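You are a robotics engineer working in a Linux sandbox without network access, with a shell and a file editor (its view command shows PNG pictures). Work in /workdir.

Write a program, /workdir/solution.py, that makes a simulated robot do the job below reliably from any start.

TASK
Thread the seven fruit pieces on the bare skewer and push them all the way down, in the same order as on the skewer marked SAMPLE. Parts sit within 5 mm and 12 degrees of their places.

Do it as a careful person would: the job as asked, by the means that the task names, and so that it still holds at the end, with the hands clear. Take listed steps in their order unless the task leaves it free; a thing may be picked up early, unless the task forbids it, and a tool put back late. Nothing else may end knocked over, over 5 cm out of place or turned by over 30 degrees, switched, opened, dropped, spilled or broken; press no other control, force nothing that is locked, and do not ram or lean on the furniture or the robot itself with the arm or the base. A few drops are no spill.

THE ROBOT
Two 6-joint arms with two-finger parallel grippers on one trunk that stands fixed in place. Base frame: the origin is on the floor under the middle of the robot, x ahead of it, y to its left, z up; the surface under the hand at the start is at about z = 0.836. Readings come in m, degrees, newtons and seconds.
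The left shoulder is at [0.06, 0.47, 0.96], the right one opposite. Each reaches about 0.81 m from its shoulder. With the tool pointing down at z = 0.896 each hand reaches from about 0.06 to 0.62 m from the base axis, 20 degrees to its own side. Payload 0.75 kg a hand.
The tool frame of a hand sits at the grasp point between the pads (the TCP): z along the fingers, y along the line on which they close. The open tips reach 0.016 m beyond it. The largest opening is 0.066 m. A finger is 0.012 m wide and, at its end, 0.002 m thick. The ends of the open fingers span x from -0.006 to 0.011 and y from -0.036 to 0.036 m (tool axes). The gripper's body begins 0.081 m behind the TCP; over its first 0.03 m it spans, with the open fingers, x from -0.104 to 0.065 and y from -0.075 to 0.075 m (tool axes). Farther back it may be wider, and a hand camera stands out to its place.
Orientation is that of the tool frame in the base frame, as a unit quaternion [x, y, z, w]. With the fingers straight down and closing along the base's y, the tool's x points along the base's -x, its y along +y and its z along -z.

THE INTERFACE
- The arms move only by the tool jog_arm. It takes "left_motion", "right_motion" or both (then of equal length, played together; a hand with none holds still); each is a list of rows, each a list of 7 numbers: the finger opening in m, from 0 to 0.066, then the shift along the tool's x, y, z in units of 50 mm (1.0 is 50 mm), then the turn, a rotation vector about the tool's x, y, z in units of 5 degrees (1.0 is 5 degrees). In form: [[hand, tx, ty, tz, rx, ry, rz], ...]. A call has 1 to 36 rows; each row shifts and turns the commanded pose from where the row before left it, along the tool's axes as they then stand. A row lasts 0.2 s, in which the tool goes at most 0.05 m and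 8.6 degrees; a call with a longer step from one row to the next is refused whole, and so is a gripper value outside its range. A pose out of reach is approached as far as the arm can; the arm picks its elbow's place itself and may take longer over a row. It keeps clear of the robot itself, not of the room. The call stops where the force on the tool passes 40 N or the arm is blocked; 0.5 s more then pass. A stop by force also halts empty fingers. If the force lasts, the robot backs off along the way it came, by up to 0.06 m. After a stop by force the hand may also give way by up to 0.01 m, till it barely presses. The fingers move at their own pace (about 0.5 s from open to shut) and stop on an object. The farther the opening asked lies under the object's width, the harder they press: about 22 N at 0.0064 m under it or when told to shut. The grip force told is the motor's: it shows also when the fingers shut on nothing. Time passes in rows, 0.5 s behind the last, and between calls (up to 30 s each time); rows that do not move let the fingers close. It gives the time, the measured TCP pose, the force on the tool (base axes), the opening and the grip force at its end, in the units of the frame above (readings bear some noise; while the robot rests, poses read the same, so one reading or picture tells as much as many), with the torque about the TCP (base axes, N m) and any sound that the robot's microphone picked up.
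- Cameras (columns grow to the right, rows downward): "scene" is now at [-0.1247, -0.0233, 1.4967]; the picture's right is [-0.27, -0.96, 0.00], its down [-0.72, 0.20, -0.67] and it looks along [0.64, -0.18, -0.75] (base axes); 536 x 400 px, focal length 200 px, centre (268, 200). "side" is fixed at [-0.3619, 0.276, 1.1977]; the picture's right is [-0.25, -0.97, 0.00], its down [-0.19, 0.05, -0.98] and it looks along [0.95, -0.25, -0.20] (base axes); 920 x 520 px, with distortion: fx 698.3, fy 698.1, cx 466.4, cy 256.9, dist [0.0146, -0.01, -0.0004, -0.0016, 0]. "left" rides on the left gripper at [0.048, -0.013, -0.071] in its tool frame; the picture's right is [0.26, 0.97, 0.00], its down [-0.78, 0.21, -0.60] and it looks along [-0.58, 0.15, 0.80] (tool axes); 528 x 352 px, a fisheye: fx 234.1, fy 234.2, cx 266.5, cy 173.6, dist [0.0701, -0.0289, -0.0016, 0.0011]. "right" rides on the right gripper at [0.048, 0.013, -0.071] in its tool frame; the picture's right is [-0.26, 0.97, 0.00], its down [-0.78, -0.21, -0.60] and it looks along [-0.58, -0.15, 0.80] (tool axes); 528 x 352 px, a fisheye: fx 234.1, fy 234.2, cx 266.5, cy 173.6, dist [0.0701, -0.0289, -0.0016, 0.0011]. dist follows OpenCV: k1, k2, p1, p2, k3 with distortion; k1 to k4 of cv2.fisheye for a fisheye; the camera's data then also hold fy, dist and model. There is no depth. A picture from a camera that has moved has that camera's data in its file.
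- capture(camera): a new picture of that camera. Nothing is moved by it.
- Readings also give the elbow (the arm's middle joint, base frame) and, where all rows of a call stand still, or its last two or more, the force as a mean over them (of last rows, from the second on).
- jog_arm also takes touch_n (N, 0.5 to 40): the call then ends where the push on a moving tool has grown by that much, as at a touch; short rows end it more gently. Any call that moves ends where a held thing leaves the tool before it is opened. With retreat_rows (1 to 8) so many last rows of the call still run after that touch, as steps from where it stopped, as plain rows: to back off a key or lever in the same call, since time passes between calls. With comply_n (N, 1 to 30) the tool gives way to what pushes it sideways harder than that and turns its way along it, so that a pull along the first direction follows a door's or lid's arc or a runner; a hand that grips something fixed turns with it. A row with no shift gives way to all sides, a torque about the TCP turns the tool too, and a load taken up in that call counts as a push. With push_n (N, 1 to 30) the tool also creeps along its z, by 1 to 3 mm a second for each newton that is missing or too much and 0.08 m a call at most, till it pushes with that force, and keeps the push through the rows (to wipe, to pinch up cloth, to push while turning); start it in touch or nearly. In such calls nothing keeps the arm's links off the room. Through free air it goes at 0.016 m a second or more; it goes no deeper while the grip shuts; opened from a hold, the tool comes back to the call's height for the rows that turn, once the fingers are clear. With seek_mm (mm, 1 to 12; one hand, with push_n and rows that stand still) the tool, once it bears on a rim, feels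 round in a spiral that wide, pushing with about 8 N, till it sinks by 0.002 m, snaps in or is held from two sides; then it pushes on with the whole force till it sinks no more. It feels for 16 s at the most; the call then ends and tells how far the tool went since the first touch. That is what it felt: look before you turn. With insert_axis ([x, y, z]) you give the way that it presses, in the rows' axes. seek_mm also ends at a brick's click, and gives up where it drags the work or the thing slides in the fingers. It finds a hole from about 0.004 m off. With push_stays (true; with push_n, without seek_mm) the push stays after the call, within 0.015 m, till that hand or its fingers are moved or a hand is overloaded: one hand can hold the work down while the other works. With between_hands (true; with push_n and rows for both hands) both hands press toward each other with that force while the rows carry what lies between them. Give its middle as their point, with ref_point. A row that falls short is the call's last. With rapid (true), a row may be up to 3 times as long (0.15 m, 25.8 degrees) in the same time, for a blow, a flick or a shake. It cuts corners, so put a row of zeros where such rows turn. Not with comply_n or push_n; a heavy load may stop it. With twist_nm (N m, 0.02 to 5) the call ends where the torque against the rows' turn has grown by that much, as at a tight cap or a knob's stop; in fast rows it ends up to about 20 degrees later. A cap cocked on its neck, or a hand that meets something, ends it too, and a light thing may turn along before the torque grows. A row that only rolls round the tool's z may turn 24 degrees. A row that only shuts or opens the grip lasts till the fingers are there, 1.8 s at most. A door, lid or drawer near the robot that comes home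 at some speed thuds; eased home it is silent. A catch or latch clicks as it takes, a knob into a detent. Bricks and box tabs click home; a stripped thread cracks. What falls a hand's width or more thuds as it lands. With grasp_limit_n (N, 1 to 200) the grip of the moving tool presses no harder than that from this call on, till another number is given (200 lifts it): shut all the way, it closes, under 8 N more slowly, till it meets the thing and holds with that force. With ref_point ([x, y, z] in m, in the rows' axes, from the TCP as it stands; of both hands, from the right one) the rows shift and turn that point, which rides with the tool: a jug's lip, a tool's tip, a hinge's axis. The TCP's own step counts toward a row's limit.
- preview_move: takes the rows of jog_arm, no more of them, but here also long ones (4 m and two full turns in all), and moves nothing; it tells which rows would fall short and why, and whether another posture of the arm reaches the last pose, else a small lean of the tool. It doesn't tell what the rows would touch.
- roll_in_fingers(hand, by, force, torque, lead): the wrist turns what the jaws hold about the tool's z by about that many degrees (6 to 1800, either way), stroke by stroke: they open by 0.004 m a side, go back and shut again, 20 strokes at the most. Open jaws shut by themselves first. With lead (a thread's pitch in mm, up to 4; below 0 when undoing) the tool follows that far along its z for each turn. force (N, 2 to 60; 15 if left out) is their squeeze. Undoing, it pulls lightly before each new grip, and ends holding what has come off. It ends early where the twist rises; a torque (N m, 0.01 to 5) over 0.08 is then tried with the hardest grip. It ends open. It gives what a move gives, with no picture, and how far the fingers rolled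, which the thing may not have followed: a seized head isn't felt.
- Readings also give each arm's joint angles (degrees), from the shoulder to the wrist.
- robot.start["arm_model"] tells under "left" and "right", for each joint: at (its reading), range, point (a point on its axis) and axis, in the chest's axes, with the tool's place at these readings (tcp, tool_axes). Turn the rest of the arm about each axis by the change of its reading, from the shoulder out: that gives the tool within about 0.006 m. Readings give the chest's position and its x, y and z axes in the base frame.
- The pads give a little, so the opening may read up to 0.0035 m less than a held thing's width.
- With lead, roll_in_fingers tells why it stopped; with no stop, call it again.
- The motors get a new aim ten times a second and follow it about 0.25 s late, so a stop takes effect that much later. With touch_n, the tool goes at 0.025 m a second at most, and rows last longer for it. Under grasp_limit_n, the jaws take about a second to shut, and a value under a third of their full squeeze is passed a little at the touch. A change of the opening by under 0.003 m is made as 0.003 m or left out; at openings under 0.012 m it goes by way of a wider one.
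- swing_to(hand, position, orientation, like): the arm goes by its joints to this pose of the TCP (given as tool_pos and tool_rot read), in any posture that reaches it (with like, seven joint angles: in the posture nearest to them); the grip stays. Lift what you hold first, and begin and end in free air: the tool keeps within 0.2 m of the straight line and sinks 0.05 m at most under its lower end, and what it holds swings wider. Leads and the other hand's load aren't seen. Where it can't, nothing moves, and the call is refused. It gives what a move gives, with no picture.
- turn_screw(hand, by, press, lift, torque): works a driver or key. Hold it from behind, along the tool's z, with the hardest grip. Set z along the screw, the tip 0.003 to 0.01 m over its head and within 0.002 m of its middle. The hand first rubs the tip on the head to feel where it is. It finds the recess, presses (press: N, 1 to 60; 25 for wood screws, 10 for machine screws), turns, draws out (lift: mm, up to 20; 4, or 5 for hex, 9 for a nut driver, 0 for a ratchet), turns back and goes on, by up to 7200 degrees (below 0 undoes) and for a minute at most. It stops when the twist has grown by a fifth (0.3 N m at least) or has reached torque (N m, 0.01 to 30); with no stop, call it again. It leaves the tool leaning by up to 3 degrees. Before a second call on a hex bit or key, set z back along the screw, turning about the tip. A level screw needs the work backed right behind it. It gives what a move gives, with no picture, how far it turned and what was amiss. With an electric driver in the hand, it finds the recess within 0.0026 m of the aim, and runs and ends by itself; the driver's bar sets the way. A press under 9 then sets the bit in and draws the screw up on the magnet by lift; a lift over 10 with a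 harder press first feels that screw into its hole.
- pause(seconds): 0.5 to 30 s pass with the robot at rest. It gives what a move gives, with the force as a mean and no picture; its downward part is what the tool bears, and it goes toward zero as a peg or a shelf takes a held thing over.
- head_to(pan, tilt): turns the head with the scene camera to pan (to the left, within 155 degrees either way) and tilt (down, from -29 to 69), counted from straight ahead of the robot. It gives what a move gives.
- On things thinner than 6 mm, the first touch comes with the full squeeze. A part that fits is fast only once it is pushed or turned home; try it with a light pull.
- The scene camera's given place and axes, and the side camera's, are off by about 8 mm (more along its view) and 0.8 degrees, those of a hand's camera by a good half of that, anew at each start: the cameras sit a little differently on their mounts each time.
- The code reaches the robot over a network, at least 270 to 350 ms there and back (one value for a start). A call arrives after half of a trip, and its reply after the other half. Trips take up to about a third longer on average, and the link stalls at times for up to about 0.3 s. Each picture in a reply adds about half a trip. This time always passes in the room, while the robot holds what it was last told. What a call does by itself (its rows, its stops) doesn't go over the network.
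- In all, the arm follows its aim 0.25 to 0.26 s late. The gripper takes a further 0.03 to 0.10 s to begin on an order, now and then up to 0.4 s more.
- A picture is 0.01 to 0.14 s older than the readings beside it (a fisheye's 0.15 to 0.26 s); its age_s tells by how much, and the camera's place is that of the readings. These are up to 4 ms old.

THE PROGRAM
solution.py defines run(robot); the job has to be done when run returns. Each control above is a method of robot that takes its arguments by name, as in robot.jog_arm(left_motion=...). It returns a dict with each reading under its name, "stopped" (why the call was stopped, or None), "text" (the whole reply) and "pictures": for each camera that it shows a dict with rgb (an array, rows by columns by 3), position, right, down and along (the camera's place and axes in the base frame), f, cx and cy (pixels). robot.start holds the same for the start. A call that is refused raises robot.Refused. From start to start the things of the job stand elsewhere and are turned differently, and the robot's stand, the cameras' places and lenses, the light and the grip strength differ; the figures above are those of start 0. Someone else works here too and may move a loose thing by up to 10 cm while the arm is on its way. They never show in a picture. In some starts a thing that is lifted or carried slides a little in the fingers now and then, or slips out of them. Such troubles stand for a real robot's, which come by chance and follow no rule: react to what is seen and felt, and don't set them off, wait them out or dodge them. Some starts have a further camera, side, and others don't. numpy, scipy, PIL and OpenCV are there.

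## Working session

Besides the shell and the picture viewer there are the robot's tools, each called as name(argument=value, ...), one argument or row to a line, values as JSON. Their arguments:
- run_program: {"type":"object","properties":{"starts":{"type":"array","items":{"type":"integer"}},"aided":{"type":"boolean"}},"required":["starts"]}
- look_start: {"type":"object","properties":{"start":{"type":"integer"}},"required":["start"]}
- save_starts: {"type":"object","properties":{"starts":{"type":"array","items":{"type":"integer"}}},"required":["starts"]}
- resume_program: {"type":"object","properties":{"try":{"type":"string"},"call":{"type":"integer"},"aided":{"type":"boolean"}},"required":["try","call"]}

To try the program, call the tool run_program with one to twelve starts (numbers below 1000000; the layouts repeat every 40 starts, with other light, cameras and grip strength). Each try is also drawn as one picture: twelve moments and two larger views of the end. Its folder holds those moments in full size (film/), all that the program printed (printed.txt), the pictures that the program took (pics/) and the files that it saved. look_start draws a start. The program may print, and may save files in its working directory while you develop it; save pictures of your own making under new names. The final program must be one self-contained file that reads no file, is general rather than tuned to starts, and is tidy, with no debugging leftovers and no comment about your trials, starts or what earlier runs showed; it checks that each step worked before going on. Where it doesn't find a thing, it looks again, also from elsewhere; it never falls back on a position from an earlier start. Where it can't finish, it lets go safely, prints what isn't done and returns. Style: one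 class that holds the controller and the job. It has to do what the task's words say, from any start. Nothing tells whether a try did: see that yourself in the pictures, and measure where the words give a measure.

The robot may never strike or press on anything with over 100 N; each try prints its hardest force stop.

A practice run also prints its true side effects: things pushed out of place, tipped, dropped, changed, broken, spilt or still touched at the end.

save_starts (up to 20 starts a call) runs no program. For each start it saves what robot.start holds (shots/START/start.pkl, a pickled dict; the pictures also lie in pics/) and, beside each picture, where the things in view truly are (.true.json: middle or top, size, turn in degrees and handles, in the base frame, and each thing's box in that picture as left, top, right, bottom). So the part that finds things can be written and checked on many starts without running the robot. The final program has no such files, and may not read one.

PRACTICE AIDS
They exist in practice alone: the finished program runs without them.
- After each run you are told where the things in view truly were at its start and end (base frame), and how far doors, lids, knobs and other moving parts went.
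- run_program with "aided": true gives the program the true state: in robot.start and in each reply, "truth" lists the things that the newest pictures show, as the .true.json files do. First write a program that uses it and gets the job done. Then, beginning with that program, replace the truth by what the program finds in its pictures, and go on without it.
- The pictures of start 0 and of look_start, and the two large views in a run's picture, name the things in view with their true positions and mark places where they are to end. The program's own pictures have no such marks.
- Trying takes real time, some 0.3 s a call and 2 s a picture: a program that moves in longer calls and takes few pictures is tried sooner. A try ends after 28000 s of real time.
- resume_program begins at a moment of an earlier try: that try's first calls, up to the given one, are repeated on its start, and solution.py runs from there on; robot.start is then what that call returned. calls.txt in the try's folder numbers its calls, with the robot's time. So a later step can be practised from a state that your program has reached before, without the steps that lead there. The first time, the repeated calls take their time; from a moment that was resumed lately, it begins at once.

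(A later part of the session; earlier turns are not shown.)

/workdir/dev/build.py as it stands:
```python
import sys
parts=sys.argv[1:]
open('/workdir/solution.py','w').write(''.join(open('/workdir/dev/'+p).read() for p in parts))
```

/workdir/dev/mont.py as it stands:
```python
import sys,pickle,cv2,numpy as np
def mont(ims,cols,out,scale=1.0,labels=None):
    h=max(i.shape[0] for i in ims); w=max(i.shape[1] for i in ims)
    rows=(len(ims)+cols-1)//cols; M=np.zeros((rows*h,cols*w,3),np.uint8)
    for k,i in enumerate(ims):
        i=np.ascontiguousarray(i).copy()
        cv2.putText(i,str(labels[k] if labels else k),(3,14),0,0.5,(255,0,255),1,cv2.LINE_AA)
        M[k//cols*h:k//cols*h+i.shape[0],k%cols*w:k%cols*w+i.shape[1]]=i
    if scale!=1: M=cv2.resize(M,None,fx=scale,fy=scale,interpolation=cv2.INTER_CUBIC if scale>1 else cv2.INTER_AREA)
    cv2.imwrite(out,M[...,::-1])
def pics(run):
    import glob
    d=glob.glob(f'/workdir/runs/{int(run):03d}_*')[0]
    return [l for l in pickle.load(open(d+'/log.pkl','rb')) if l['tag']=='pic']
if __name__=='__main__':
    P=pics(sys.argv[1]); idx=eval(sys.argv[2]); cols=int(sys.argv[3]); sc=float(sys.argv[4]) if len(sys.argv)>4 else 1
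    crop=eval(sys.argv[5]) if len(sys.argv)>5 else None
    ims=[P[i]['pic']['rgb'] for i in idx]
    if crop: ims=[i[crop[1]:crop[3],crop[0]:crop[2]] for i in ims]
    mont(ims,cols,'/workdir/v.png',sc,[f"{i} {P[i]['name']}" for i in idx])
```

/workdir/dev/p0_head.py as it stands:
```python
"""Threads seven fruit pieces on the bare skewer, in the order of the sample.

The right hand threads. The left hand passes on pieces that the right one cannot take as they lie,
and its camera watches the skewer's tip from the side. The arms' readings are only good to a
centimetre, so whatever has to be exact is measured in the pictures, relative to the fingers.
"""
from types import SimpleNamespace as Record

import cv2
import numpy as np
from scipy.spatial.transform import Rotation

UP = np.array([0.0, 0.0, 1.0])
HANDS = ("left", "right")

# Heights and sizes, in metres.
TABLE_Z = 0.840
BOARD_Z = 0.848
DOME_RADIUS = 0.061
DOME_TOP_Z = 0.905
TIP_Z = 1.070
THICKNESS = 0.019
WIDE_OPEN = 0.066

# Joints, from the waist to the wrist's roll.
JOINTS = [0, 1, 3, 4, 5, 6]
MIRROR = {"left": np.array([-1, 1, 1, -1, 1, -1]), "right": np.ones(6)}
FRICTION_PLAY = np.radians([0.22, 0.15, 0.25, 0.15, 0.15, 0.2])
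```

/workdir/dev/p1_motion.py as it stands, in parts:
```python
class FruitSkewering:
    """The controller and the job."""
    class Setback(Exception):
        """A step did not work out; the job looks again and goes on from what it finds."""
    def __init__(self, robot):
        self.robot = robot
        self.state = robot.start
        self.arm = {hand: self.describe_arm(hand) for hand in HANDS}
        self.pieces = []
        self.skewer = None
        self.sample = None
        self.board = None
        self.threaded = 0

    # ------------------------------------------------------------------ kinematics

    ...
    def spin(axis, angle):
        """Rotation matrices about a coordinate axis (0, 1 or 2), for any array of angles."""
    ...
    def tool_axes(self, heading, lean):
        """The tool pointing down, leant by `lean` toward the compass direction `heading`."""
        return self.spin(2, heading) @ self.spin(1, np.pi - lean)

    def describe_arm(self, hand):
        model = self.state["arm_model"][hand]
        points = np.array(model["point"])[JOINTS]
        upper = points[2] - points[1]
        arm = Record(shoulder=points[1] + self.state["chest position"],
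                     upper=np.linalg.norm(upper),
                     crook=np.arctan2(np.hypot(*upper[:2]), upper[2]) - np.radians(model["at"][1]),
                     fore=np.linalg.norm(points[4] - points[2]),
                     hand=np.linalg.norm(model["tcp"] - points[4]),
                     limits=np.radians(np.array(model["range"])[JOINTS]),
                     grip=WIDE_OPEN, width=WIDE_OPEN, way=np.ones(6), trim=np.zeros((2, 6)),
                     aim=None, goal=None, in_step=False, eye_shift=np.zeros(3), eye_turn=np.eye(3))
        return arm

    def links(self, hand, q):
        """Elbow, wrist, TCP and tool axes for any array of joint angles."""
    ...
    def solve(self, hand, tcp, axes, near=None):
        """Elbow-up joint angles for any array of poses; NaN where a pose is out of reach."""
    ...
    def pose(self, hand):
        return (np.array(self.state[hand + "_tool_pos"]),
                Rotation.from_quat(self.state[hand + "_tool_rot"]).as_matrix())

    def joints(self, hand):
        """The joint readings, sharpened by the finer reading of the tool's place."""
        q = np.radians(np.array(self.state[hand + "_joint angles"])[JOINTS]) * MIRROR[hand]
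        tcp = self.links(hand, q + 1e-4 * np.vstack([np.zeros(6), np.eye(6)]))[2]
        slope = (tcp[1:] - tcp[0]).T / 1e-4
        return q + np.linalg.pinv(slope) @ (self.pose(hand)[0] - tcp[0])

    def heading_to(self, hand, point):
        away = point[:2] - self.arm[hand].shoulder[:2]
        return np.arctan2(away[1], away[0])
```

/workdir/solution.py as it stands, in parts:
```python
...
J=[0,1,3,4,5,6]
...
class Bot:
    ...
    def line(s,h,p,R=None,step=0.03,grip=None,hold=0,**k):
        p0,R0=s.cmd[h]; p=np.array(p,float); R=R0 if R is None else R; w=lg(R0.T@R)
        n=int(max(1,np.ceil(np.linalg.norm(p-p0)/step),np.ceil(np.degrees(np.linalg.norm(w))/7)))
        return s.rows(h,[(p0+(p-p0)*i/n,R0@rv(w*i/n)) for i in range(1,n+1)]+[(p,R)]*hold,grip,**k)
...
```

```bash
cd /workdir; cat runs/008_start0/pics/010_right.json; echo; python3 - <<'E'
import pickle,numpy as np,json
for s in range(40):
    d=pickle.load(open(f'shots/{s}/start.pkl','rb'))
    T=json.load(open(f'shots/{s}/pics/000_scene.true.json'))
    if isinstance(T,dict): 
        if s==0: print(T.keys())
        T=T['things']
    g=lambda n:[t['centre'][:2]+[t['tilt']] for t in T if n in t['name']]
    print(s,np.round(d['left_tool_pos'],2),np.round(d['right_tool_pos'],2),g('bare'),g('sample'),g('board'))
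E
```

```text
{"position": [0.3593, 0.0438, 0.9525], "right": [-0.016, 0.9911, 0.1319], "down": [0.3377, -0.1189, 0.9337], "along": [0.9411, 0.0594, -0.3328], "f": 234.1, "cx": 266.5, "cy": 173.6, "fy": 234.2, "dist": [0.0701, -0.0289, -0.0016, 0.0011], "model": "fisheye", "age_s": 0.23}
dict_keys(['time_s', 'things'])
0 [0.28 0.08 1.07] [ 0.35 -0.23  1.07] [[0.48, -0.226, 0]] [[0.505, -0.38, 0]] [[0.48, 0.025, 0]]
1 [0.35 0.23 1.07] [ 0.28 -0.08  1.07] [[0.44, -0.08, 0]] [[0.458, -0.283, 0]] [[0.43, 0.125, 0]]
2 [0.32 0.73 1.06] [ 0.28 -0.09  1.07] [[0.44, -0.13, 0]] [[0.434, -0.374, 0]] [[0.43, 0.075, 0]]
3 [0.26 0.12 1.12] [ 0.31 -0.16  1.07] [[0.439, -0.129, 0]] [[0.388, -0.329, 0]] [[0.43, 0.075, 0]]
4 [0.31 0.16 1.07] [ 0.27 -0.1   1.11] [[0.44, -0.03, 0]] [[0.455, -0.23, 0]] [[0.43, 0.175, 0]]
5 [0.26 0.12 1.07] [ 0.31 -0.16  1.07] [[0.44, -0.13, 0]] [[0.418, -0.334, 0]] [[0.43, 0.075, 0]]
6 [0.26 0.12 1.07] [ 0.3  -0.18  1.07] [[0.44, -0.18, 0]] [[0.451, -0.378, 0]] [[0.43, 0.025, 0]]
7 [0.31 0.18 1.07] [ 0.28 -0.07  1.07] [[0.44, -0.03, 0]] [[0.439, -0.221, 0]] [[0.43, 0.175, 0]]
8 [0.27 0.1  1.07] [ 0.31 -0.16  1.07] [[0.474, -0.182, 0]] [[0.421, -0.373, 0]] [[0.43, 0.025, 0]]
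9 [0.27 0.11 1.07] [ 0.31 -0.16  1.07] [[0.44, -0.13, 0]] [[0.433, -0.328, 0]] [[0.43, 0.075, 0]]
10 [0.28 0.07 1.07] [ 0.37 -0.26  1.07] [[0.44, -0.23, 0]] [[0.424, -0.383, 0]] [[0.43, -0.025, 0]]
11 [0.27 0.11 1.1 ] [ 0.31 -0.17  1.07] [[0.44, -0.13, 0]] [[0.384, -0.372, 0]] [[0.43, 0.075, 0]]
12 [0.27 0.1  1.07] [ 0.26 -0.12  1.07] [[0.44, -0.13, 0]] [[0.438, -0.329, 0]] [[0.43, 0.075, 0]]
13 [0.27 0.11 1.12] [ 0.27 -0.1   1.07] [[0.44, -0.13, 0]] [[0.423, -0.329, 0]] [[0.43, 0.075, 0]]
14 [0.28 0.08 1.07] [ 0.27 -0.11  1.07] [[0.44, -0.13, 0]] [[0.461, -0.332, 0]] [[0.43, 0.075, 0]]
15 [0.32 0.16 1.07] [ 0.28 -0.07  1.07] [[0.44, -0.08, 0]] [[0.466, -0.231, 0]] [[0.43, 0.125, 0]]
16 [0.29 0.04 1.07] [ 0.33 -0.26  1.11] [[0.461, -0.247, 0]] [[0.454, -0.429, 0]] [[0.43, -0.025, 0]]
17 [0.36 0.22 1.07] [ 0.27 -0.11  1.07] [[0.44, -0.13, 0]] [[0.455, -0.33, 0]] [[0.43, 0.075, 0]]
18 [0.28 0.22 1.14] [ 0.28 -0.07  1.07] [[0.54, -0.03, 0]] [[0.539, -0.227, 0]] [[0.53, 0.175, 0]]
19 [0.26 0.13 1.07] [ 0.27 -0.1   1.07] [[0.44, -0.13, 0]] [[0.388, -0.281, 0]] [[0.43, 0.075, 0]]
20 [0.28 0.08 1.07] [ 0.36 -0.22  1.07] [[0.44, -0.18, 0]] [[0.438, -0.428, 0]] [[0.43, 0.025, 0]]
21 [0.29 0.03 1.07] [ 0.32 -0.27  1.12] [[0.44, -0.18, 0]] [[0.467, -0.378, 0]] [[0.43, 0.025, 0]]
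22 [0.31 0.17 1.09] [ 0.27 -0.09  1.07] [[0.44, -0.13, 0]] [[0.461, -0.331, 0]] [[0.43, 0.075, 0]]
23 [0.3  0.19 1.12] [ 0.28 -0.07  1.07] [[0.44, -0.03, 0]] [[0.457, -0.223, 0]] [[0.43, 0.175, 0]]
24 [0.28 0.09 1.1 ] [ 0.26 -0.13  1.11] [[0.44, -0.13, 0]] [[0.455, -0.33, 0]] [[0.43, 0.075, 0]]
25 [0.3  0.19 1.1 ] [ 0.28 -0.08  1.07] [[0.49, -0.08, 0]] [[0.48, -0.286, 0]] [[0.48, 0.125, 0]]
26 [0.27 0.11 1.11] [ 0.26 -0.12  1.11] [[0.44, -0.13, 0]] [[0.452, -0.333, 0]] [[0.43, 0.075, 0]]
27 [0.3  0.18 1.07] [ 0.27 -0.1   1.07] [[0.44, -0.13, 0]] [[0.416, -0.329, 0]] [[0.43, 0.075, 0]]
28 [0.31 0.74 1.08] [ 0.28 -0.07  1.07] [[0.49, -0.13, 0]] [[0.484, -0.333, 0]] [[0.48, 0.075, 0]]
29 [0.31 0.17 1.1 ] [ 0.26 -0.12  1.12] [[0.47, -0.129, 0]] [[0.469, -0.286, 0]] [[0.48, 0.075, 0]]
30 [0.28 0.07 1.07] [ 0.31 -0.17  1.07] [[0.44, -0.18, 0]] [[0.461, -0.379, 0]] [[0.43, 0.025, 0]]
31 [0.28 0.05 1.07] [ 0.33 -0.25  1.07] [[0.355, -0.245, 0]] [[0.465, -0.432, 0]] [[0.43, -0.025, 0]]
32 [0.35 0.23 1.07] [ 0.28 -0.05  1.09] [[0.461, -0.081, 0]] [[0.443, -0.282, 0]] [[0.43, 0.125, 0]]
33 [0.27 0.11 1.07] [ 0.26 -0.13  1.07] [[0.457, -0.176, 0]] [[0.455, -0.33, 0]] [[0.43, 0.075, 0]]
34 [0.27 0.1  1.07] [ 0.27 -0.11  1.1 ] [[0.426, -0.161, 0]] [[0.455, -0.33, 0]] [[0.43, 0.075, 0]]
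35 [0.31 0.17 1.12] [ 0.27 -0.09  1.07] [[0.44, -0.13, 0]] [[0.452, -0.333, 0]] [[0.43, 0.075, 0]]
36 [0.27 0.11 1.07] [ 0.26 -0.12  1.11] [[0.44, -0.18, 0]] [[0.445, -0.38, 0]] [[0.43, 0.025, 0]]
37 [0.29 0.02 1.07] [ 0.29 -0.21  1.14] [[0.44, -0.23, 0]] [[0.453, -0.431, 0]] [[0.43, -0.025, 0]]
38 [0.28 0.07 1.07] [ 0.32 -0.16  1.07] [[0.456, -0.168, 0]] [[0.398, -0.332, 0]] [[0.43, 0.025, 0]]
39 [0.26 0.12 1.07] [ 0.28 -0.08  1.11] [[0.436, -0.11, 0]] [[0.513, -0.281, 0]] [[0.48, 0.125, 0]]
```

```bash
cd /workdir/dev; python3 - <<'E'
s=open('p0_head.py').read()
i=s.index('# Joints, from the waist')
s=s[:i]+'''# Joints, from the waist to the wrist's roll. They are soft: each gives way to its load, and
# friction holds it short of its aim.
JOINTS = [0, 1, 3, 4, 5, 6]
MIRROR = {"left": np.array([-1, 1, 1, -1, 1, -1]), "right": np.ones(6)}
LINK_WEIGHTS = np.array([2.3, 0.6, 0.5])
SOFTNESS = np.radians([0.0, 1.0, 2.0, 3.5, 3.5, 0.0])
PLAY = np.radians([0.25, 0.1, 0.15, 0.15, 0.15, 0.2])
PLAY_PER_SAG = 0.52

# The hand as balls (x, y, z, radius) in tool axes; a finger's y counts from its pad.
FINGER_BALLS = np.array([[0.002, 0.001, 0.011, 0.006], [0.002, 0.005, -0.003, 0.008],
                         [0.002, 0.010, -0.022, 0.013], [0.002, 0.020, -0.052, 0.022]])
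BODY_BALLS = np.array([[0.0, -0.052, -0.100, 0.028], [0.0, 0.052, -0.100, 0.028],
                       [0.0, 0.0, -0.110, 0.040], [0.046, 0.0, -0.084, 0.024],
                       [-0.070, 0.0, -0.110, 0.036], [0.0, 0.0, -0.160, 0.045],
                       [0.0, 0.0, -0.205, 0.045]])
PARKING = {"left": np.array([0.24, 0.34, 1.10]), "right": np.array([0.25, -0.40, 1.13])}


'''
open('p0_head.py','w').write(s)
s=open('p1_motion.py').read()
s=s.replace('''        self.threaded = 0
''','''        self.threaded = 0
        self.far_x = 0.62
''')
s=s.replace('''                     grip=WIDE_OPEN, width=WIDE_OPEN, way=np.ones(6), trim=np.zeros((2, 6)),
                     aim=None, goal=None, in_step=False, eye_shift=np.zeros(3), eye_turn=np.eye(3))''',
'''                     grip=WIDE_OPEN, way=np.ones(6), trim=np.zeros((2, 6)), aim=None, goal=None,
                     in_step=False, eye_shift=np.zeros(3), eye_turn=np.eye(3), holds=None)''')
s+='''
    # ------------------------------------------------------------------ keeping clear

    def balls(self, hand, q, opening):
        """Centres and radii of balls that cover the arm; the first eight are the fingers."""
        elbow, wrist, tcp, axes = self.links(hand, q)
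        finger = FINGER_BALLS + [0, opening / 2, 0, 0]
        local = np.vstack([finger, finger * [1, -1, 1, 1], BODY_BALLS])
        centres = [tcp[..., None, :] + local[:, :3] @ np.swapaxes(axes, -1, -2)]
        for end, shares in ((wrist, [0, 0.2, 0.4, 0.6, 0.8]), (self.arm[hand].shoulder, [0.25, 0.5])):
            centres.append(elbow[..., None, :] + np.array(shares)[:, None] * (end - elbow)[..., None, :])
        return np.concatenate(centres, -2), np.r_[local[:, 3], [0.045] * 7]

    def posts(self, skip=()):
        """What stands on the table, as round-topped posts: x, y, height of the top's centre, radius."""
        posts = [[*piece.centre, 0.019] for piece in self.pieces if not any(piece is s for s in skip)]
        for dome, stack in ((self.skewer, self.threaded), (self.sample, 7)):
            if dome is not None:
                posts.append([*dome.xy, DOME_TOP_Z - DOME_RADIUS, DOME_RADIUS + 0.004])
                if not any(dome is s for s in skip):
                    posts.append([*dome.xy, TIP_Z, 0.008])
                    posts.append([*dome.xy, DOME_TOP_Z + stack * THICKNESS - 0.012, 0.024])
        return np.array(posts).reshape(-1, 4)

    def clearance(self, hand, q, opening=None, skip=(), other_arm=True):
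        """The smallest gap between the arm and all else, for any array of joint angles."""
        if opening is None:
            opening = self.state[hand + "_grip_width"]
        centres, radii = self.balls(hand, np.nan_to_num(q), opening)
        x, z = centres[..., 0], centres[..., 2]
        gaps = [z - radii - np.where(np.arange(len(radii)) < 8, TABLE_Z - 0.03, BOARD_Z - 0.005),
                np.maximum(self.far_x - x, z - 1.0) - radii,
                np.maximum(self.far_x + 0.1 - x, z - 1.3) - radii]
        posts = self.posts(skip)
        if len(posts):
            away = centres[..., None, :] - posts[:, :3]
            away[..., 2] = np.maximum(away[..., 2], 0)
            gaps.append((np.linalg.norm(away, axis=-1) - posts[:, 3]).min(-1) - radii)
        if other_arm:
            other = HANDS[hand == "left"]
            others, other_radii = self.balls(other, self.joints(other), self.state[other + "_grip_width"])
            apart = np.linalg.norm(centres[..., None, :] - others, axis=-1) - other_radii
            gaps.append(apart.min(-1) - radii - 0.015)
        return np.where(np.isnan(q).any(-1), -1.0, np.min(gaps, axis=(0, -1)))

    def route(self, hand, goal):
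        """Corners of a clear way to the joint angles `goal`: straight, or up and drawn back."""
        def ways_out(q):
            _, _, tcp, axes = self.links(hand, q)
            inward = -self.spin(2, q[0])[:, 0]
            ways = [[q]]
            for rise, draw in ((0.04, 0), (0.1, 0), (0.17, 0), (0.26, 0), (0.04, 0.1), (0.12, 0.06),
                               (0.12, 0.16), (0.26, 0.08), (0.26, 0.18)):
                if tcp[2] + rise < 1.22:
                    stops = tcp + np.array([0.02 * UP, rise * UP + draw * inward])
                    ways.append([q, *self.solve(hand, stops, np.array([axes, axes]), q)])
            return [way for way in ways if not np.isnan(way).any()]

        start = self.arm[hand].goal
        wanted = min(0.025, self.clearance(hand, np.array([start, goal])).min() - 0.002)
        routes = [np.array(out + back[::-1]) for out in ways_out(start) for back in ways_out(goal)]
        best, best_gap = None, min(0.004, wanted)
        for corners in sorted(routes, key=lambda r: self.lengths(hand, r)[-1]):
            gap = self.clearance(hand, self.resample(hand, corners, 0.012)).min()
            if gap >= best_gap:
                best, best_gap = corners, gap
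            if gap >= wanted:
                break
        if best is None:
            raise self.Setback(f"no clear way for the {hand} arm")
        return best

    def lengths(self, hand, corners):
        """The running length of a way; turns count like shifts of the same duration."""
        shifts = np.linalg.norm(np.diff(self.links(hand, corners)[2], axis=0), axis=-1)
        turns = np.linalg.norm(np.diff(corners, axis=0), axis=-1)
        return np.r_[0, np.cumsum(np.maximum(shifts, 0.25 * turns) + 1e-9)]

    def resample(self, hand, corners, step, eased=False):
        along = self.lengths(hand, corners)
        shares = np.linspace(0, 1, int(np.ceil(along[-1] / step)) + 1 + 2 * eased)[1:]
        if eased:
            shares = shares - 0.6 * np.sin(2 * np.pi * shares) / (2 * np.pi)
        return np.stack([np.interp(shares * along[-1], along, angles) for angles in corners.T], -1)

    # ------------------------------------------------------------------ moving

    def slack(self, hand, q, way):
        """What has to be asked beyond the angles `q`, against weight and against friction."""
        near = q[..., None, :] + 1e-4 * np.vstack([np.zeros(6), np.eye(6)])
        energy = np.stack(self.links(hand, near)[:3], -1)[..., 2, :] @ LINK_WEIGHTS
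        sag = SOFTNESS * (energy[..., 1:] - energy[..., :1]) / 1e-4
        trim = self.arm[hand].trim
        return sag + way * (PLAY + PLAY_PER_SAG * np.abs(sag)) + np.where(way > 0, trim[1], trim[0])

    def guess_aim(self, hand):
        """Rows count from the commanded pose, which is not told; this is the best guess at it."""
        arm = self.arm[hand]
        arm.goal = self.joints(hand)
        arm.aim = self.links(hand, arm.goal + self.slack(hand, arm.goal, np.zeros(6)))[2:]
        arm.in_step = False

    def get_in_step(self, hand):
        """Makes the commanded pose known again. The hand has to be in free air."""
        arm = self.arm[hand]
        like = np.zeros(7)
        like[JOINTS] = np.degrees(arm.goal * MIRROR[hand])
        try:
            self.state = self.robot.swing_to(hand=hand, position=arm.aim[0].tolist(), like=like.tolist(),
                                             orientation=Rotation.from_matrix(arm.aim[1]).as_quat().tolist())
            arm.in_step = not self.state["stopped"]
        except self.robot.Refused:
            arm.in_step = False

    def follow(self, hand, path, opening=None, **options):
        """Moves through the joint angles `path`, one row each."""
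        arm = self.arm[hand]
        if np.isnan(path).any():
            raise self.Setback(f"out of the {hand} arm's reach")
        arm.grip = arm.grip if opening is None else float(np.clip(opening, 0, WIDE_OPEN))
        ways, farthest = [], arm.goal
        for q in path:
            arm.way = np.where((q - farthest) * arm.way < -0.001, -arm.way, arm.way)
            farthest = np.where((q - farthest) * arm.way > 0, q, farthest)
            ways.append(arm.way)
        rows = []
        for tcp, axes in zip(*self.links(hand, path + self.slack(hand, path, np.array(ways)))[2:]):
            shift = arm.aim[1].T @ (tcp - arm.aim[0]) / 0.05
            turn = Rotation.from_matrix(arm.aim[1].T @ axes).as_rotvec()
            parts = int(max(np.linalg.norm(shift) / 0.98, np.linalg.norm(turn) / np.radians(8.4))) + 1
            for part in range(parts):
                along = Rotation.from_rotvec(-turn * part / parts).apply(shift / parts)
                rows.append([arm.grip, *along.tolist(), *(np.degrees(turn) / parts / 5).tolist()])
            arm.aim = tcp, axes
        arm.goal = path[-1]
        for first in range(0, len(rows), 36):
            self.state = self.robot.jog_arm(**{hand + "_motion": rows[first:first + 36]}, **options)
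            if self.state["stopped"]:
                self.guess_aim(hand)
                raise self.Setback(f"the {hand} arm stopped: {self.state['stopped']}")
        if np.linalg.norm(self.pose(hand)[0] - self.links(hand, arm.goal)[2]) > 0.03:
            self.guess_aim(hand)
            raise self.Setback(f"the {hand} arm fell short")

    def goal_pose(self, hand):
        return self.links(hand, self.arm[hand].goal)[2:]

    def travel(self, hand, tcp, axes, opening=None):
        """Goes to a pose by a clear way."""
        arm = self.arm[hand]
        goal = self.solve(hand, tcp, axes)
        if np.isnan(goal).any():
            raise self.Setback(f"out of the {hand} arm's reach")
        if np.abs(goal - arm.goal).max() > 1e-3 or opening not in (None, arm.grip):
            step = 0.018 if arm.holds else 0.028
            self.follow(hand, self.resample(hand, self.route(hand, goal), step, eased=True), opening)
        if not arm.in_step and not arm.holds and self.clearance(hand, goal) > 0.025 and tcp[2] > 0.95:
            self.get_in_step(hand)

    def glide(self, hand, shift, step=0.008, opening=None, **options):
        """Shifts the tool along a straight line."""
        tcp, axes = self.goal_pose(hand)
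        shares = np.linspace(0, 1, int(np.ceil(np.linalg.norm(shift) / step)) + 1)[1:, None]
        path = self.solve(hand, tcp + shares * shift, axes[None], self.arm[hand].goal)
        self.follow(hand, path, opening, **options)

    def settle(self, hand, tcp, axes, opening=None):
        """Comes to rest at a pose nearby, from above, so that no joint reverses on the way down."""
        arm = self.arm[hand]
        goal, above, below = self.solve(hand, tcp + np.outer([0, 0.012, -0.02], UP), axes[None], arm.goal)
        if np.isnan([goal, above, below]).any():
            raise self.Setback(f"out of the {hand} arm's reach")
        way = np.where(np.abs(below - goal) > 0.002, np.sign(below - goal), [1, -1, 1, 1, -1, 1])
        run_up = way * np.maximum(np.abs(above - goal), 0.012)
        there = self.resample(hand, np.array([arm.goal, goal - run_up]), 0.015)
        self.follow(hand, np.vstack([there, goal - np.outer([1, 1, 0.5, 0], run_up)]), opening)
        miss = np.clip(goal - self.joints(hand), -0.008, 0.008)
        arm.trim[(way > 0).astype(int), np.arange(6)] += 0.6 * miss

    def set_fingers(self, hand, opening, squeeze=8):
        still = np.tile(self.arm[hand].goal, (6 if opening == 0 else 3, 1))
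        self.follow(hand, still, opening, grasp_limit_n=squeeze)
        return self.state[hand + "_grip_width"]

    def park(self, hand):
        place = PARKING[hand]
        self.travel(hand, place, self.tool_axes(self.heading_to(hand, place), 0.3))

    def rise_from_start(self):
        for hand in HANDS:
            self.guess_aim(hand)
            self.glide(hand, max(0.01, 1.13 - self.pose(hand)[0][2]) * UP, step=0.02, opening=WIDE_OPEN)
            self.get_in_step(hand)
'''
open('p1_motion.py','w').write(s)
E
cat > dev_tail.py <<'E'


class Tap:
    """Development only: records all replies."""
    def __init__(self, robot):
        self._r, self.start, self.Refused, self.log, self.n, self.job = robot, robot.start, robot.Refused, [], 0, None
        self.log.append(dict(n=0, call='start', r={k: v for k, v in robot.start.items() if k != 'pictures'}))
        self.last = robot.start
    def __getattr__(self, name):
        def call(**k):
            import sys
            f = sys._getframe(1); stack = []
            while f and len(stack) < 6:
                stack.append(f.f_code.co_name); f = f.f_back
            self.n += 1
            r = getattr(self._r, name)(**k)
            e = dict(n=self.n, call=name, args=k, stack=stack, r={a: b for a, b in r.items() if a != 'pictures'})
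            if 'pictures' in r and r['pictures']:
                e['cams'] = {c: {a: b for a, b in p.items() if a != 'rgb'} for c, p in r['pictures'].items()}
                e['state'] = {a: b for a, b in self.last.items() if a not in ('pictures', 'text', 'truth', 'arm_model')}
            if 'clock' in r: self.last = r
            if self.job:
                e['arm'] = {h: dict(goal=a.goal, way=a.way, trim=a.trim.copy(), aim=a.aim, eye_shift=a.eye_shift, eye_turn=a.eye_turn, in_step=a.in_step) for h, a in self.job.arm.items()}
            self.log.append(e)
            return r
        return call
    def note(self, tag, **k):
        import copy
        self.log.append(dict(n=self.n, call='note', tag=tag, **copy.deepcopy(k)))
    def truth(self, name=''):
        for e in self.log[::-1]:
            if e.get('r', {}).get('truth'):
                return [t for t in e['r']['truth'] if name in t['name']]
    def save(self):
        import pickle
        pickle.dump(self.log, open('log.pkl', 'wb'))
E
cat > c1.py <<'E'


def run(robot):
    import traceback
    tap = Tap(robot); J = FruitSkewering(tap); tap.job = J; rad = np.radians
    def snap(h, tag):
        tap.capture(camera=h); tap.log[-1]['tag'] = tag
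    try:
        T = robot.start['truth']
        g = lambda n: [t for t in T if n in t['name']]
        J.rise_from_start()
        J.far_x = 0.8
        J.skewer = Record(xy=np.array(g('bare')[0]['centre'][:2])); J.sample = Record(xy=np.array(g('sample')[0]['centre'][:2]))
        J.park('left')
        for x, y, lean in ((0.31, -0.22, 5), (0.35, -0.22, 15), (0.42, -0.22, 24), (0.36, -0.02, 12)):
            J.travel('right', np.array([x, y, 1.125]), J.tool_axes(0, rad(lean))); snap('right', 'survey')
        J.park('right')
        for x, y, lean in ((0.31, 0.15, 4), (0.37, 0.15, 14), (0.44, 0.15, 24), (0.38, 0.28, 12)):
            J.travel('left', np.array([x, y, 1.04]), J.tool_axes(0, rad(lean))); snap('left', 'survey')
        P = [t for t in T if any(k in t['name'] for k in ('wedge', 'cube', 'slice'))]
        J.pieces = [Record(centre=np.array(t['centre']), name=t['name']) for t in P]
        J.far_x = g('board')[0]['centre'][0] + 0.2
        for h in HANDS:
            J.park(HANDS[h == 'left'])
            for p in J.pieces:
                d = {a: np.linalg.norm(p.centre[:2] - J.arm[a].shoulder[:2]) for a in HANDS}
                if min(d, key=d.get) != h: continue
                for dh in (0, .4, -.4, .8, -.8):
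                    R = J.tool_axes(J.heading_to(h, p.centre) + dh, rad(33)); tcp = p.centre + [0, 0, 0.05] - R @ [0.002, 0, 0.01]
                    if J.clearance(h, J.solve(h, tcp, R)) > 0.015 and J.clearance(h, J.solve(h, tcp - [0, 0, .025], R), skip=J.pieces) > 0.012:
                        try:
                            J.travel(h, tcp, R); J.settle(h, tcp, R); snap(h, 'hover'); J.settle(h, tcp - [0, 0, .022], R); snap(h, 'near'); J.glide(h, 0.03 * UP)
                        except J.Setback as e: print(e)
                        break
                else: print('no pose', h, p)
        J.park('left')
        k = J.skewer.xy
        R = J.tool_axes(J.heading_to('right', k), rad(35))
        J.travel('right', np.r_[k, 1.12], R); J.settle('right', np.r_[k, 1.105], R); snap('right', 'tip')
        R = J.tool_axes(J.heading_to('left', k), rad(62))
        J.travel('left', np.r_[k, 1.075] - 0.11 * J.spin(2, J.heading_to('left', k))[:, 0], R); snap('left', 'watch')
        for w in (0.066, 0.04, 0.02, 0):
            J.set_fingers('left', w); snap('left', 'fingers')
    except Exception:
        traceback.print_exc()
    finally:
        tap.save()
E
python3 build.py p0_head.py p1_motion.py dev_tail.py c1.py; python3 -c "import ast;ast.parse(open('/workdir/solution.py').read())"
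```

```text
(no output)
```

run_program(
  starts=[5],
  aided=true,
)

```text
start 5: the program ran to its end; ended at 16 s after 11 calls; force stops 0; side effects: none; picture: runs/014_start5/film.png
truly, at the start (base frame, m): pineapple half with the bare skewer middle [0.44, -0.13, 0.955], turned -90.0 degrees; pineapple wedge middle [0.325, -0.025, 0.852], turned 137.0 degrees; watermelon cube middle [0.402, 0.211, 0.85], turned 95.0 degrees; banana slice middle [0.439, -0.007, 0.858], turned 122.0 degrees; pineapple wedge middle [0.346, -0.123, 0.85], turned 80.0 degrees; honeydew cube middle [0.377, 0.047, 0.858], turned 149.0 degrees; watermelon cube middle [0.46, 0.168, 0.858], turned -6.0 degrees; pineapple wedge middle [0.317, 0.184, 0.85], turned -141.0 degrees; sample fruit skewer middle [0.418, -0.334, 0.955], turned -93.0 degrees; small white fruit board middle [0.43, 0.075, 0.844], turned -90.0 degrees; measuring jug middle [0.645, -0.115, 0.913], turned -110.0 degrees; kitchen scale tare button middle [0.574, -0.365, 0.859], slid to -0.0 (shut 0.0, open 0.002); ice lolly mould middle [0.617, 0.155, 0.888], turned -90.0 degrees; lolly stick middle [0.624, -0.002, 0.844], turned -89.0 degrees; ice lolly mould middle [0.617, 0.215, 0.888], turned -90.0 degrees; lolly stick middle [0.627, 0.013, 0.844], turned -91.0 degrees
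truly, at the end (base frame, m): pineapple half with the bare skewer middle [0.44, -0.13, 0.955], turned -90.0 degrees; pineapple wedge middle [0.325, -0.025, 0.852], turned 137.0 degrees; watermelon cube middle [0.402, 0.211, 0.85], turned 95.0 degrees; banana slice middle [0.439, -0.007, 0.858], turned 122.0 degrees; pineapple wedge middle [0.346, -0.123, 0.85], turned 80.0 degrees; honeydew cube middle [0.377, 0.047, 0.858], turned 149.0 degrees; watermelon cube middle [0.46, 0.168, 0.858], turned -6.0 degrees; pineapple wedge middle [0.317, 0.184, 0.85], turned -141.0 degrees; sample fruit skewer middle [0.418, -0.334, 0.955], turned -93.0 degrees; measuring jug middle [0.645, -0.115, 0.913], turned -110.0 degrees; kitchen scale tare button middle [0.574, -0.365, 0.859], slid to -0.0 (shut 0.0, open 0.002); kitchen scale middle [0.66, -0.31, 0.849], turned -90.0 degrees; blender speed dial middle [0.772, -0.26, 0.924], turned to 0.0 degrees (shut 0.0, open 120.0); small white fruit board middle [0.43, 0.075, 0.844], turned -90.0 degrees; lolly stick middle [0.624, -0.002, 0.844], turned -89.0 degrees; dial middle [0.62, -0.49, 0.888], turned to 0.0 degrees (shut 0.0, open 355.0)
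truly, parts that move: kitchen scale tare button slides from 0 (shut) to 2 (open) mm: -0 at the start, -0 to -0 on the way, -0 at the end; dial turns from 0 (shut) to 355 (open) degrees: 0 at the start, 0 to 0 on the way, 0 at the end; blender speed dial turns from 0 (shut) to 120 (open) degrees: 0 at the start, 0 to 0 on the way, 0 at the end
Traceback (most recent call last):
  File "solution.py", line 389, in run
    J.travel('right', np.array([x, y, 1.125]), J.tool_axes(0, rad(lean))); snap('right', 'survey')
    ~~~~~~~~^^^^^^^^^^^^^^^^^^^^^^^^^^^^^^^^^^^^^^^^^^^^^^^^^^^^^^^^^^^^^
  File "solution.py", line 297, in travel
    raise self.Setback(f"out of the {hand} arm's reach")
<run_path>.FruitSkewering.Setback: out of the right arm's reach
```

```bash
cd /workdir/dev; sed -i 's/(0.36, -0.02, 12)/(0.36, -0.10, 14)/' c1.py; python3 build.py p0_head.py p1_motion.py dev_tail.py c1.py
```

```text
(no output)
```

run_program(
  starts=[5],
  aided=true,
)

```text
start 5: the program ran to its end; ended at 131 s after 78 calls; force stops 0; side effects: none; picture: runs/015_start5/film.png
truly, at the start (base frame, m): pineapple half with the bare skewer middle [0.44, -0.13, 0.955], turned -90.0 degrees; pineapple wedge middle [0.325, -0.025, 0.852], turned 137.0 degrees; watermelon cube middle [0.402, 0.211, 0.85], turned 95.0 degrees; banana slice middle [0.439, -0.007, 0.858], turned 122.0 degrees; pineapple wedge middle [0.346, -0.123, 0.85], turned 80.0 degrees; honeydew cube middle [0.377, 0.047, 0.858], turned 149.0 degrees; watermelon cube middle [0.46, 0.168, 0.858], turned -6.0 degrees; pineapple wedge middle [0.317, 0.184, 0.85], turned -141.0 degrees; sample fruit skewer middle [0.418, -0.334, 0.955], turned -93.0 degrees; small white fruit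 board middle [0.43, 0.075, 0.844], turned -90.0 degrees; measuring jug middle [0.645, -0.115, 0.913], turned -110.0 degrees; kitchen scale tare button middle [0.574, -0.365, 0.859], slid to -0.0 (shut 0.0, open 0.002); ice lolly mould middle [0.617, 0.155, 0.888], turned -90.0 degrees; lolly stick middle [0.624, -0.002, 0.844], turned -89.0 degrees; ice lolly mould middle [0.617, 0.215, 0.888], turned -90.0 degrees; lolly stick middle [0.627, 0.013, 0.844], turned -91.0 degrees
truly, at the end (base frame, m): pineapple half with the bare skewer middle [0.44, -0.13, 0.955], turned -90.0 degrees; pineapple wedge middle [0.325, -0.025, 0.852], turned 137.0 degrees; watermelon cube middle [0.402, 0.211, 0.85], turned 95.0 degrees; banana slice middle [0.439, -0.007, 0.858], turned 122.0 degrees; pineapple wedge middle [0.346, -0.123, 0.85], turned 80.0 degrees; honeydew cube middle [0.377, 0.047, 0.858], turned 149.0 degrees; watermelon cube middle [0.46, 0.168, 0.858], turned -6.0 degrees; pineapple wedge middle [0.317, 0.184, 0.85], turned -141.0 degrees; small white fruit board middle [0.43, 0.075, 0.844], turned -90.0 degrees; measuring jug middle [0.645, -0.115, 0.913], turned -110.0 degrees; sample fruit skewer middle [0.418, -0.334, 0.955], turned -93.0 degrees; lolly stick middle [0.624, -0.002, 0.844], turned -89.0 degrees; lolly stick middle [0.627, 0.013, 0.844], turned -91.0 degrees; lolly stick middle [0.624, 0.027, 0.844], turned -89.0 degrees; lolly stick middle [0.623, 0.042, 0.844], turned -91.0 degrees; small dish middle [0.625, 0.035, 0.845], turned -90.0 degrees
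truly, parts that move: kitchen scale tare button slides from 0 (shut) to 2 (open) mm: -0 at the start, -0 to -0 on the way, -0 at the end; dial turns from 0 (shut) to 355 (open) degrees: 0 at the start, 0 to 0 on the way, 0 at the end; blender speed dial turns from 0 (shut) to 120 (open) degrees: 0 at the start, 0 to 0 on the way, 0 at the end
```

```bash
cd /workdir/dev; cat > D.py <<'E'
"""dev data access"""
import sys,pickle,cv2,glob,numpy as np
from mont import mont
def rundirs(run): return sorted(glob.glob(f'/workdir/runs/{int(run):03d}_*'))
_c={}
def log(run):
    if run not in _c: _c[run]=pickle.load(open(rundirs(run)[0]+'/log.pkl','rb'))
    return _c[run]
def shots(run,tag=None,cam=None):
    out=[]
    for e in log(run):
        if e['call']=='capture':
            c=e['args']['camera']; t=e.get('tag') or '/'.join(e['stack'][:4])
            if (tag is None or tag in t) and (cam is None or cam==c):
                out.append(dict(run=run,n=e['n'],cam=c,tag=t,meta=e['cams'][c],state=e['state'],truth=e['r'].get('truth'),arm=e.get('arm')))
    return out
def rgb(s): return np.ascontiguousarray(cv2.imread(f"{rundirs(s['run'])[0]}/pics/{s['n']:03d}_{s['cam']}.png")[...,::-1])
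def pic(s): return dict(s['meta'],rgb=rgb(s))
def show(S,cols=3,sc=1,out='/workdir/v.png',crop=None):
    ims=[rgb(s) for s in S]
    if crop: ims=[i[crop[1]:crop[3],crop[0]:crop[2]] for i in ims]
    mont(ims,cols,out,sc,[f"{s['run']}:{s['n']} {s['tag'][:20]}" for s in S])
E
python3 -c "
from D import *
S=shots(15); print(len(S)); show(S[:12]); show(S[12:24],out='/workdir/v1.png')
for e in log(15):
    if e['call']=='jog_arm' and 'settle' in e['stack']:
        h='left' if 'left_motion' in e['args'] else 'right'
        q=np.array(e['r'][h+'_joint angles'])[[0,1,3,4,5,6]]*({'left':np.array([-1,1,1,-1,1,-1]),'right':1}[h])
        print(h,(np.degrees(e['arm'][h]['goal'])-q).round(2),e['arm'][h]['way'])
"
```

```text
28[ WARN:0@0.013] global loadsave.cpp:275 findDecoder imread_('/workdir/runs/015_start5/pics/007_right.png'): can't open/read file: check file path/integrity
Traceback (most recent call last):
  File "<string>", line 3, in <module>
    S=shots(15); print(len(S)); show(S[:12]); show(S[12:24],out='/workdir/v1.png')
                                ~~~~^^^^^^^^
  File "/workdir/dev/D.py", line 20, in show
    ims=[rgb(s) for s in S]
         ~~~^^^
  File "/workdir/dev/D.py", line 17, in rgb
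    def rgb(s): return np.ascontiguousarray(cv2.imread(f"{rundirs(s['run'])[0]}/pics/{s['n']:03d}_{s['cam']}.png")[...,::-1])
                                            ~~~~~~~~~~~~~~~~~~~~~~~~~~~~~~~~~~~~~~~~~~~~~~~~~~~~~~~~~~~~~~~~~~~~~~^^^^^^^^^^
TypeError: 'NoneType' object is not subscriptable
```

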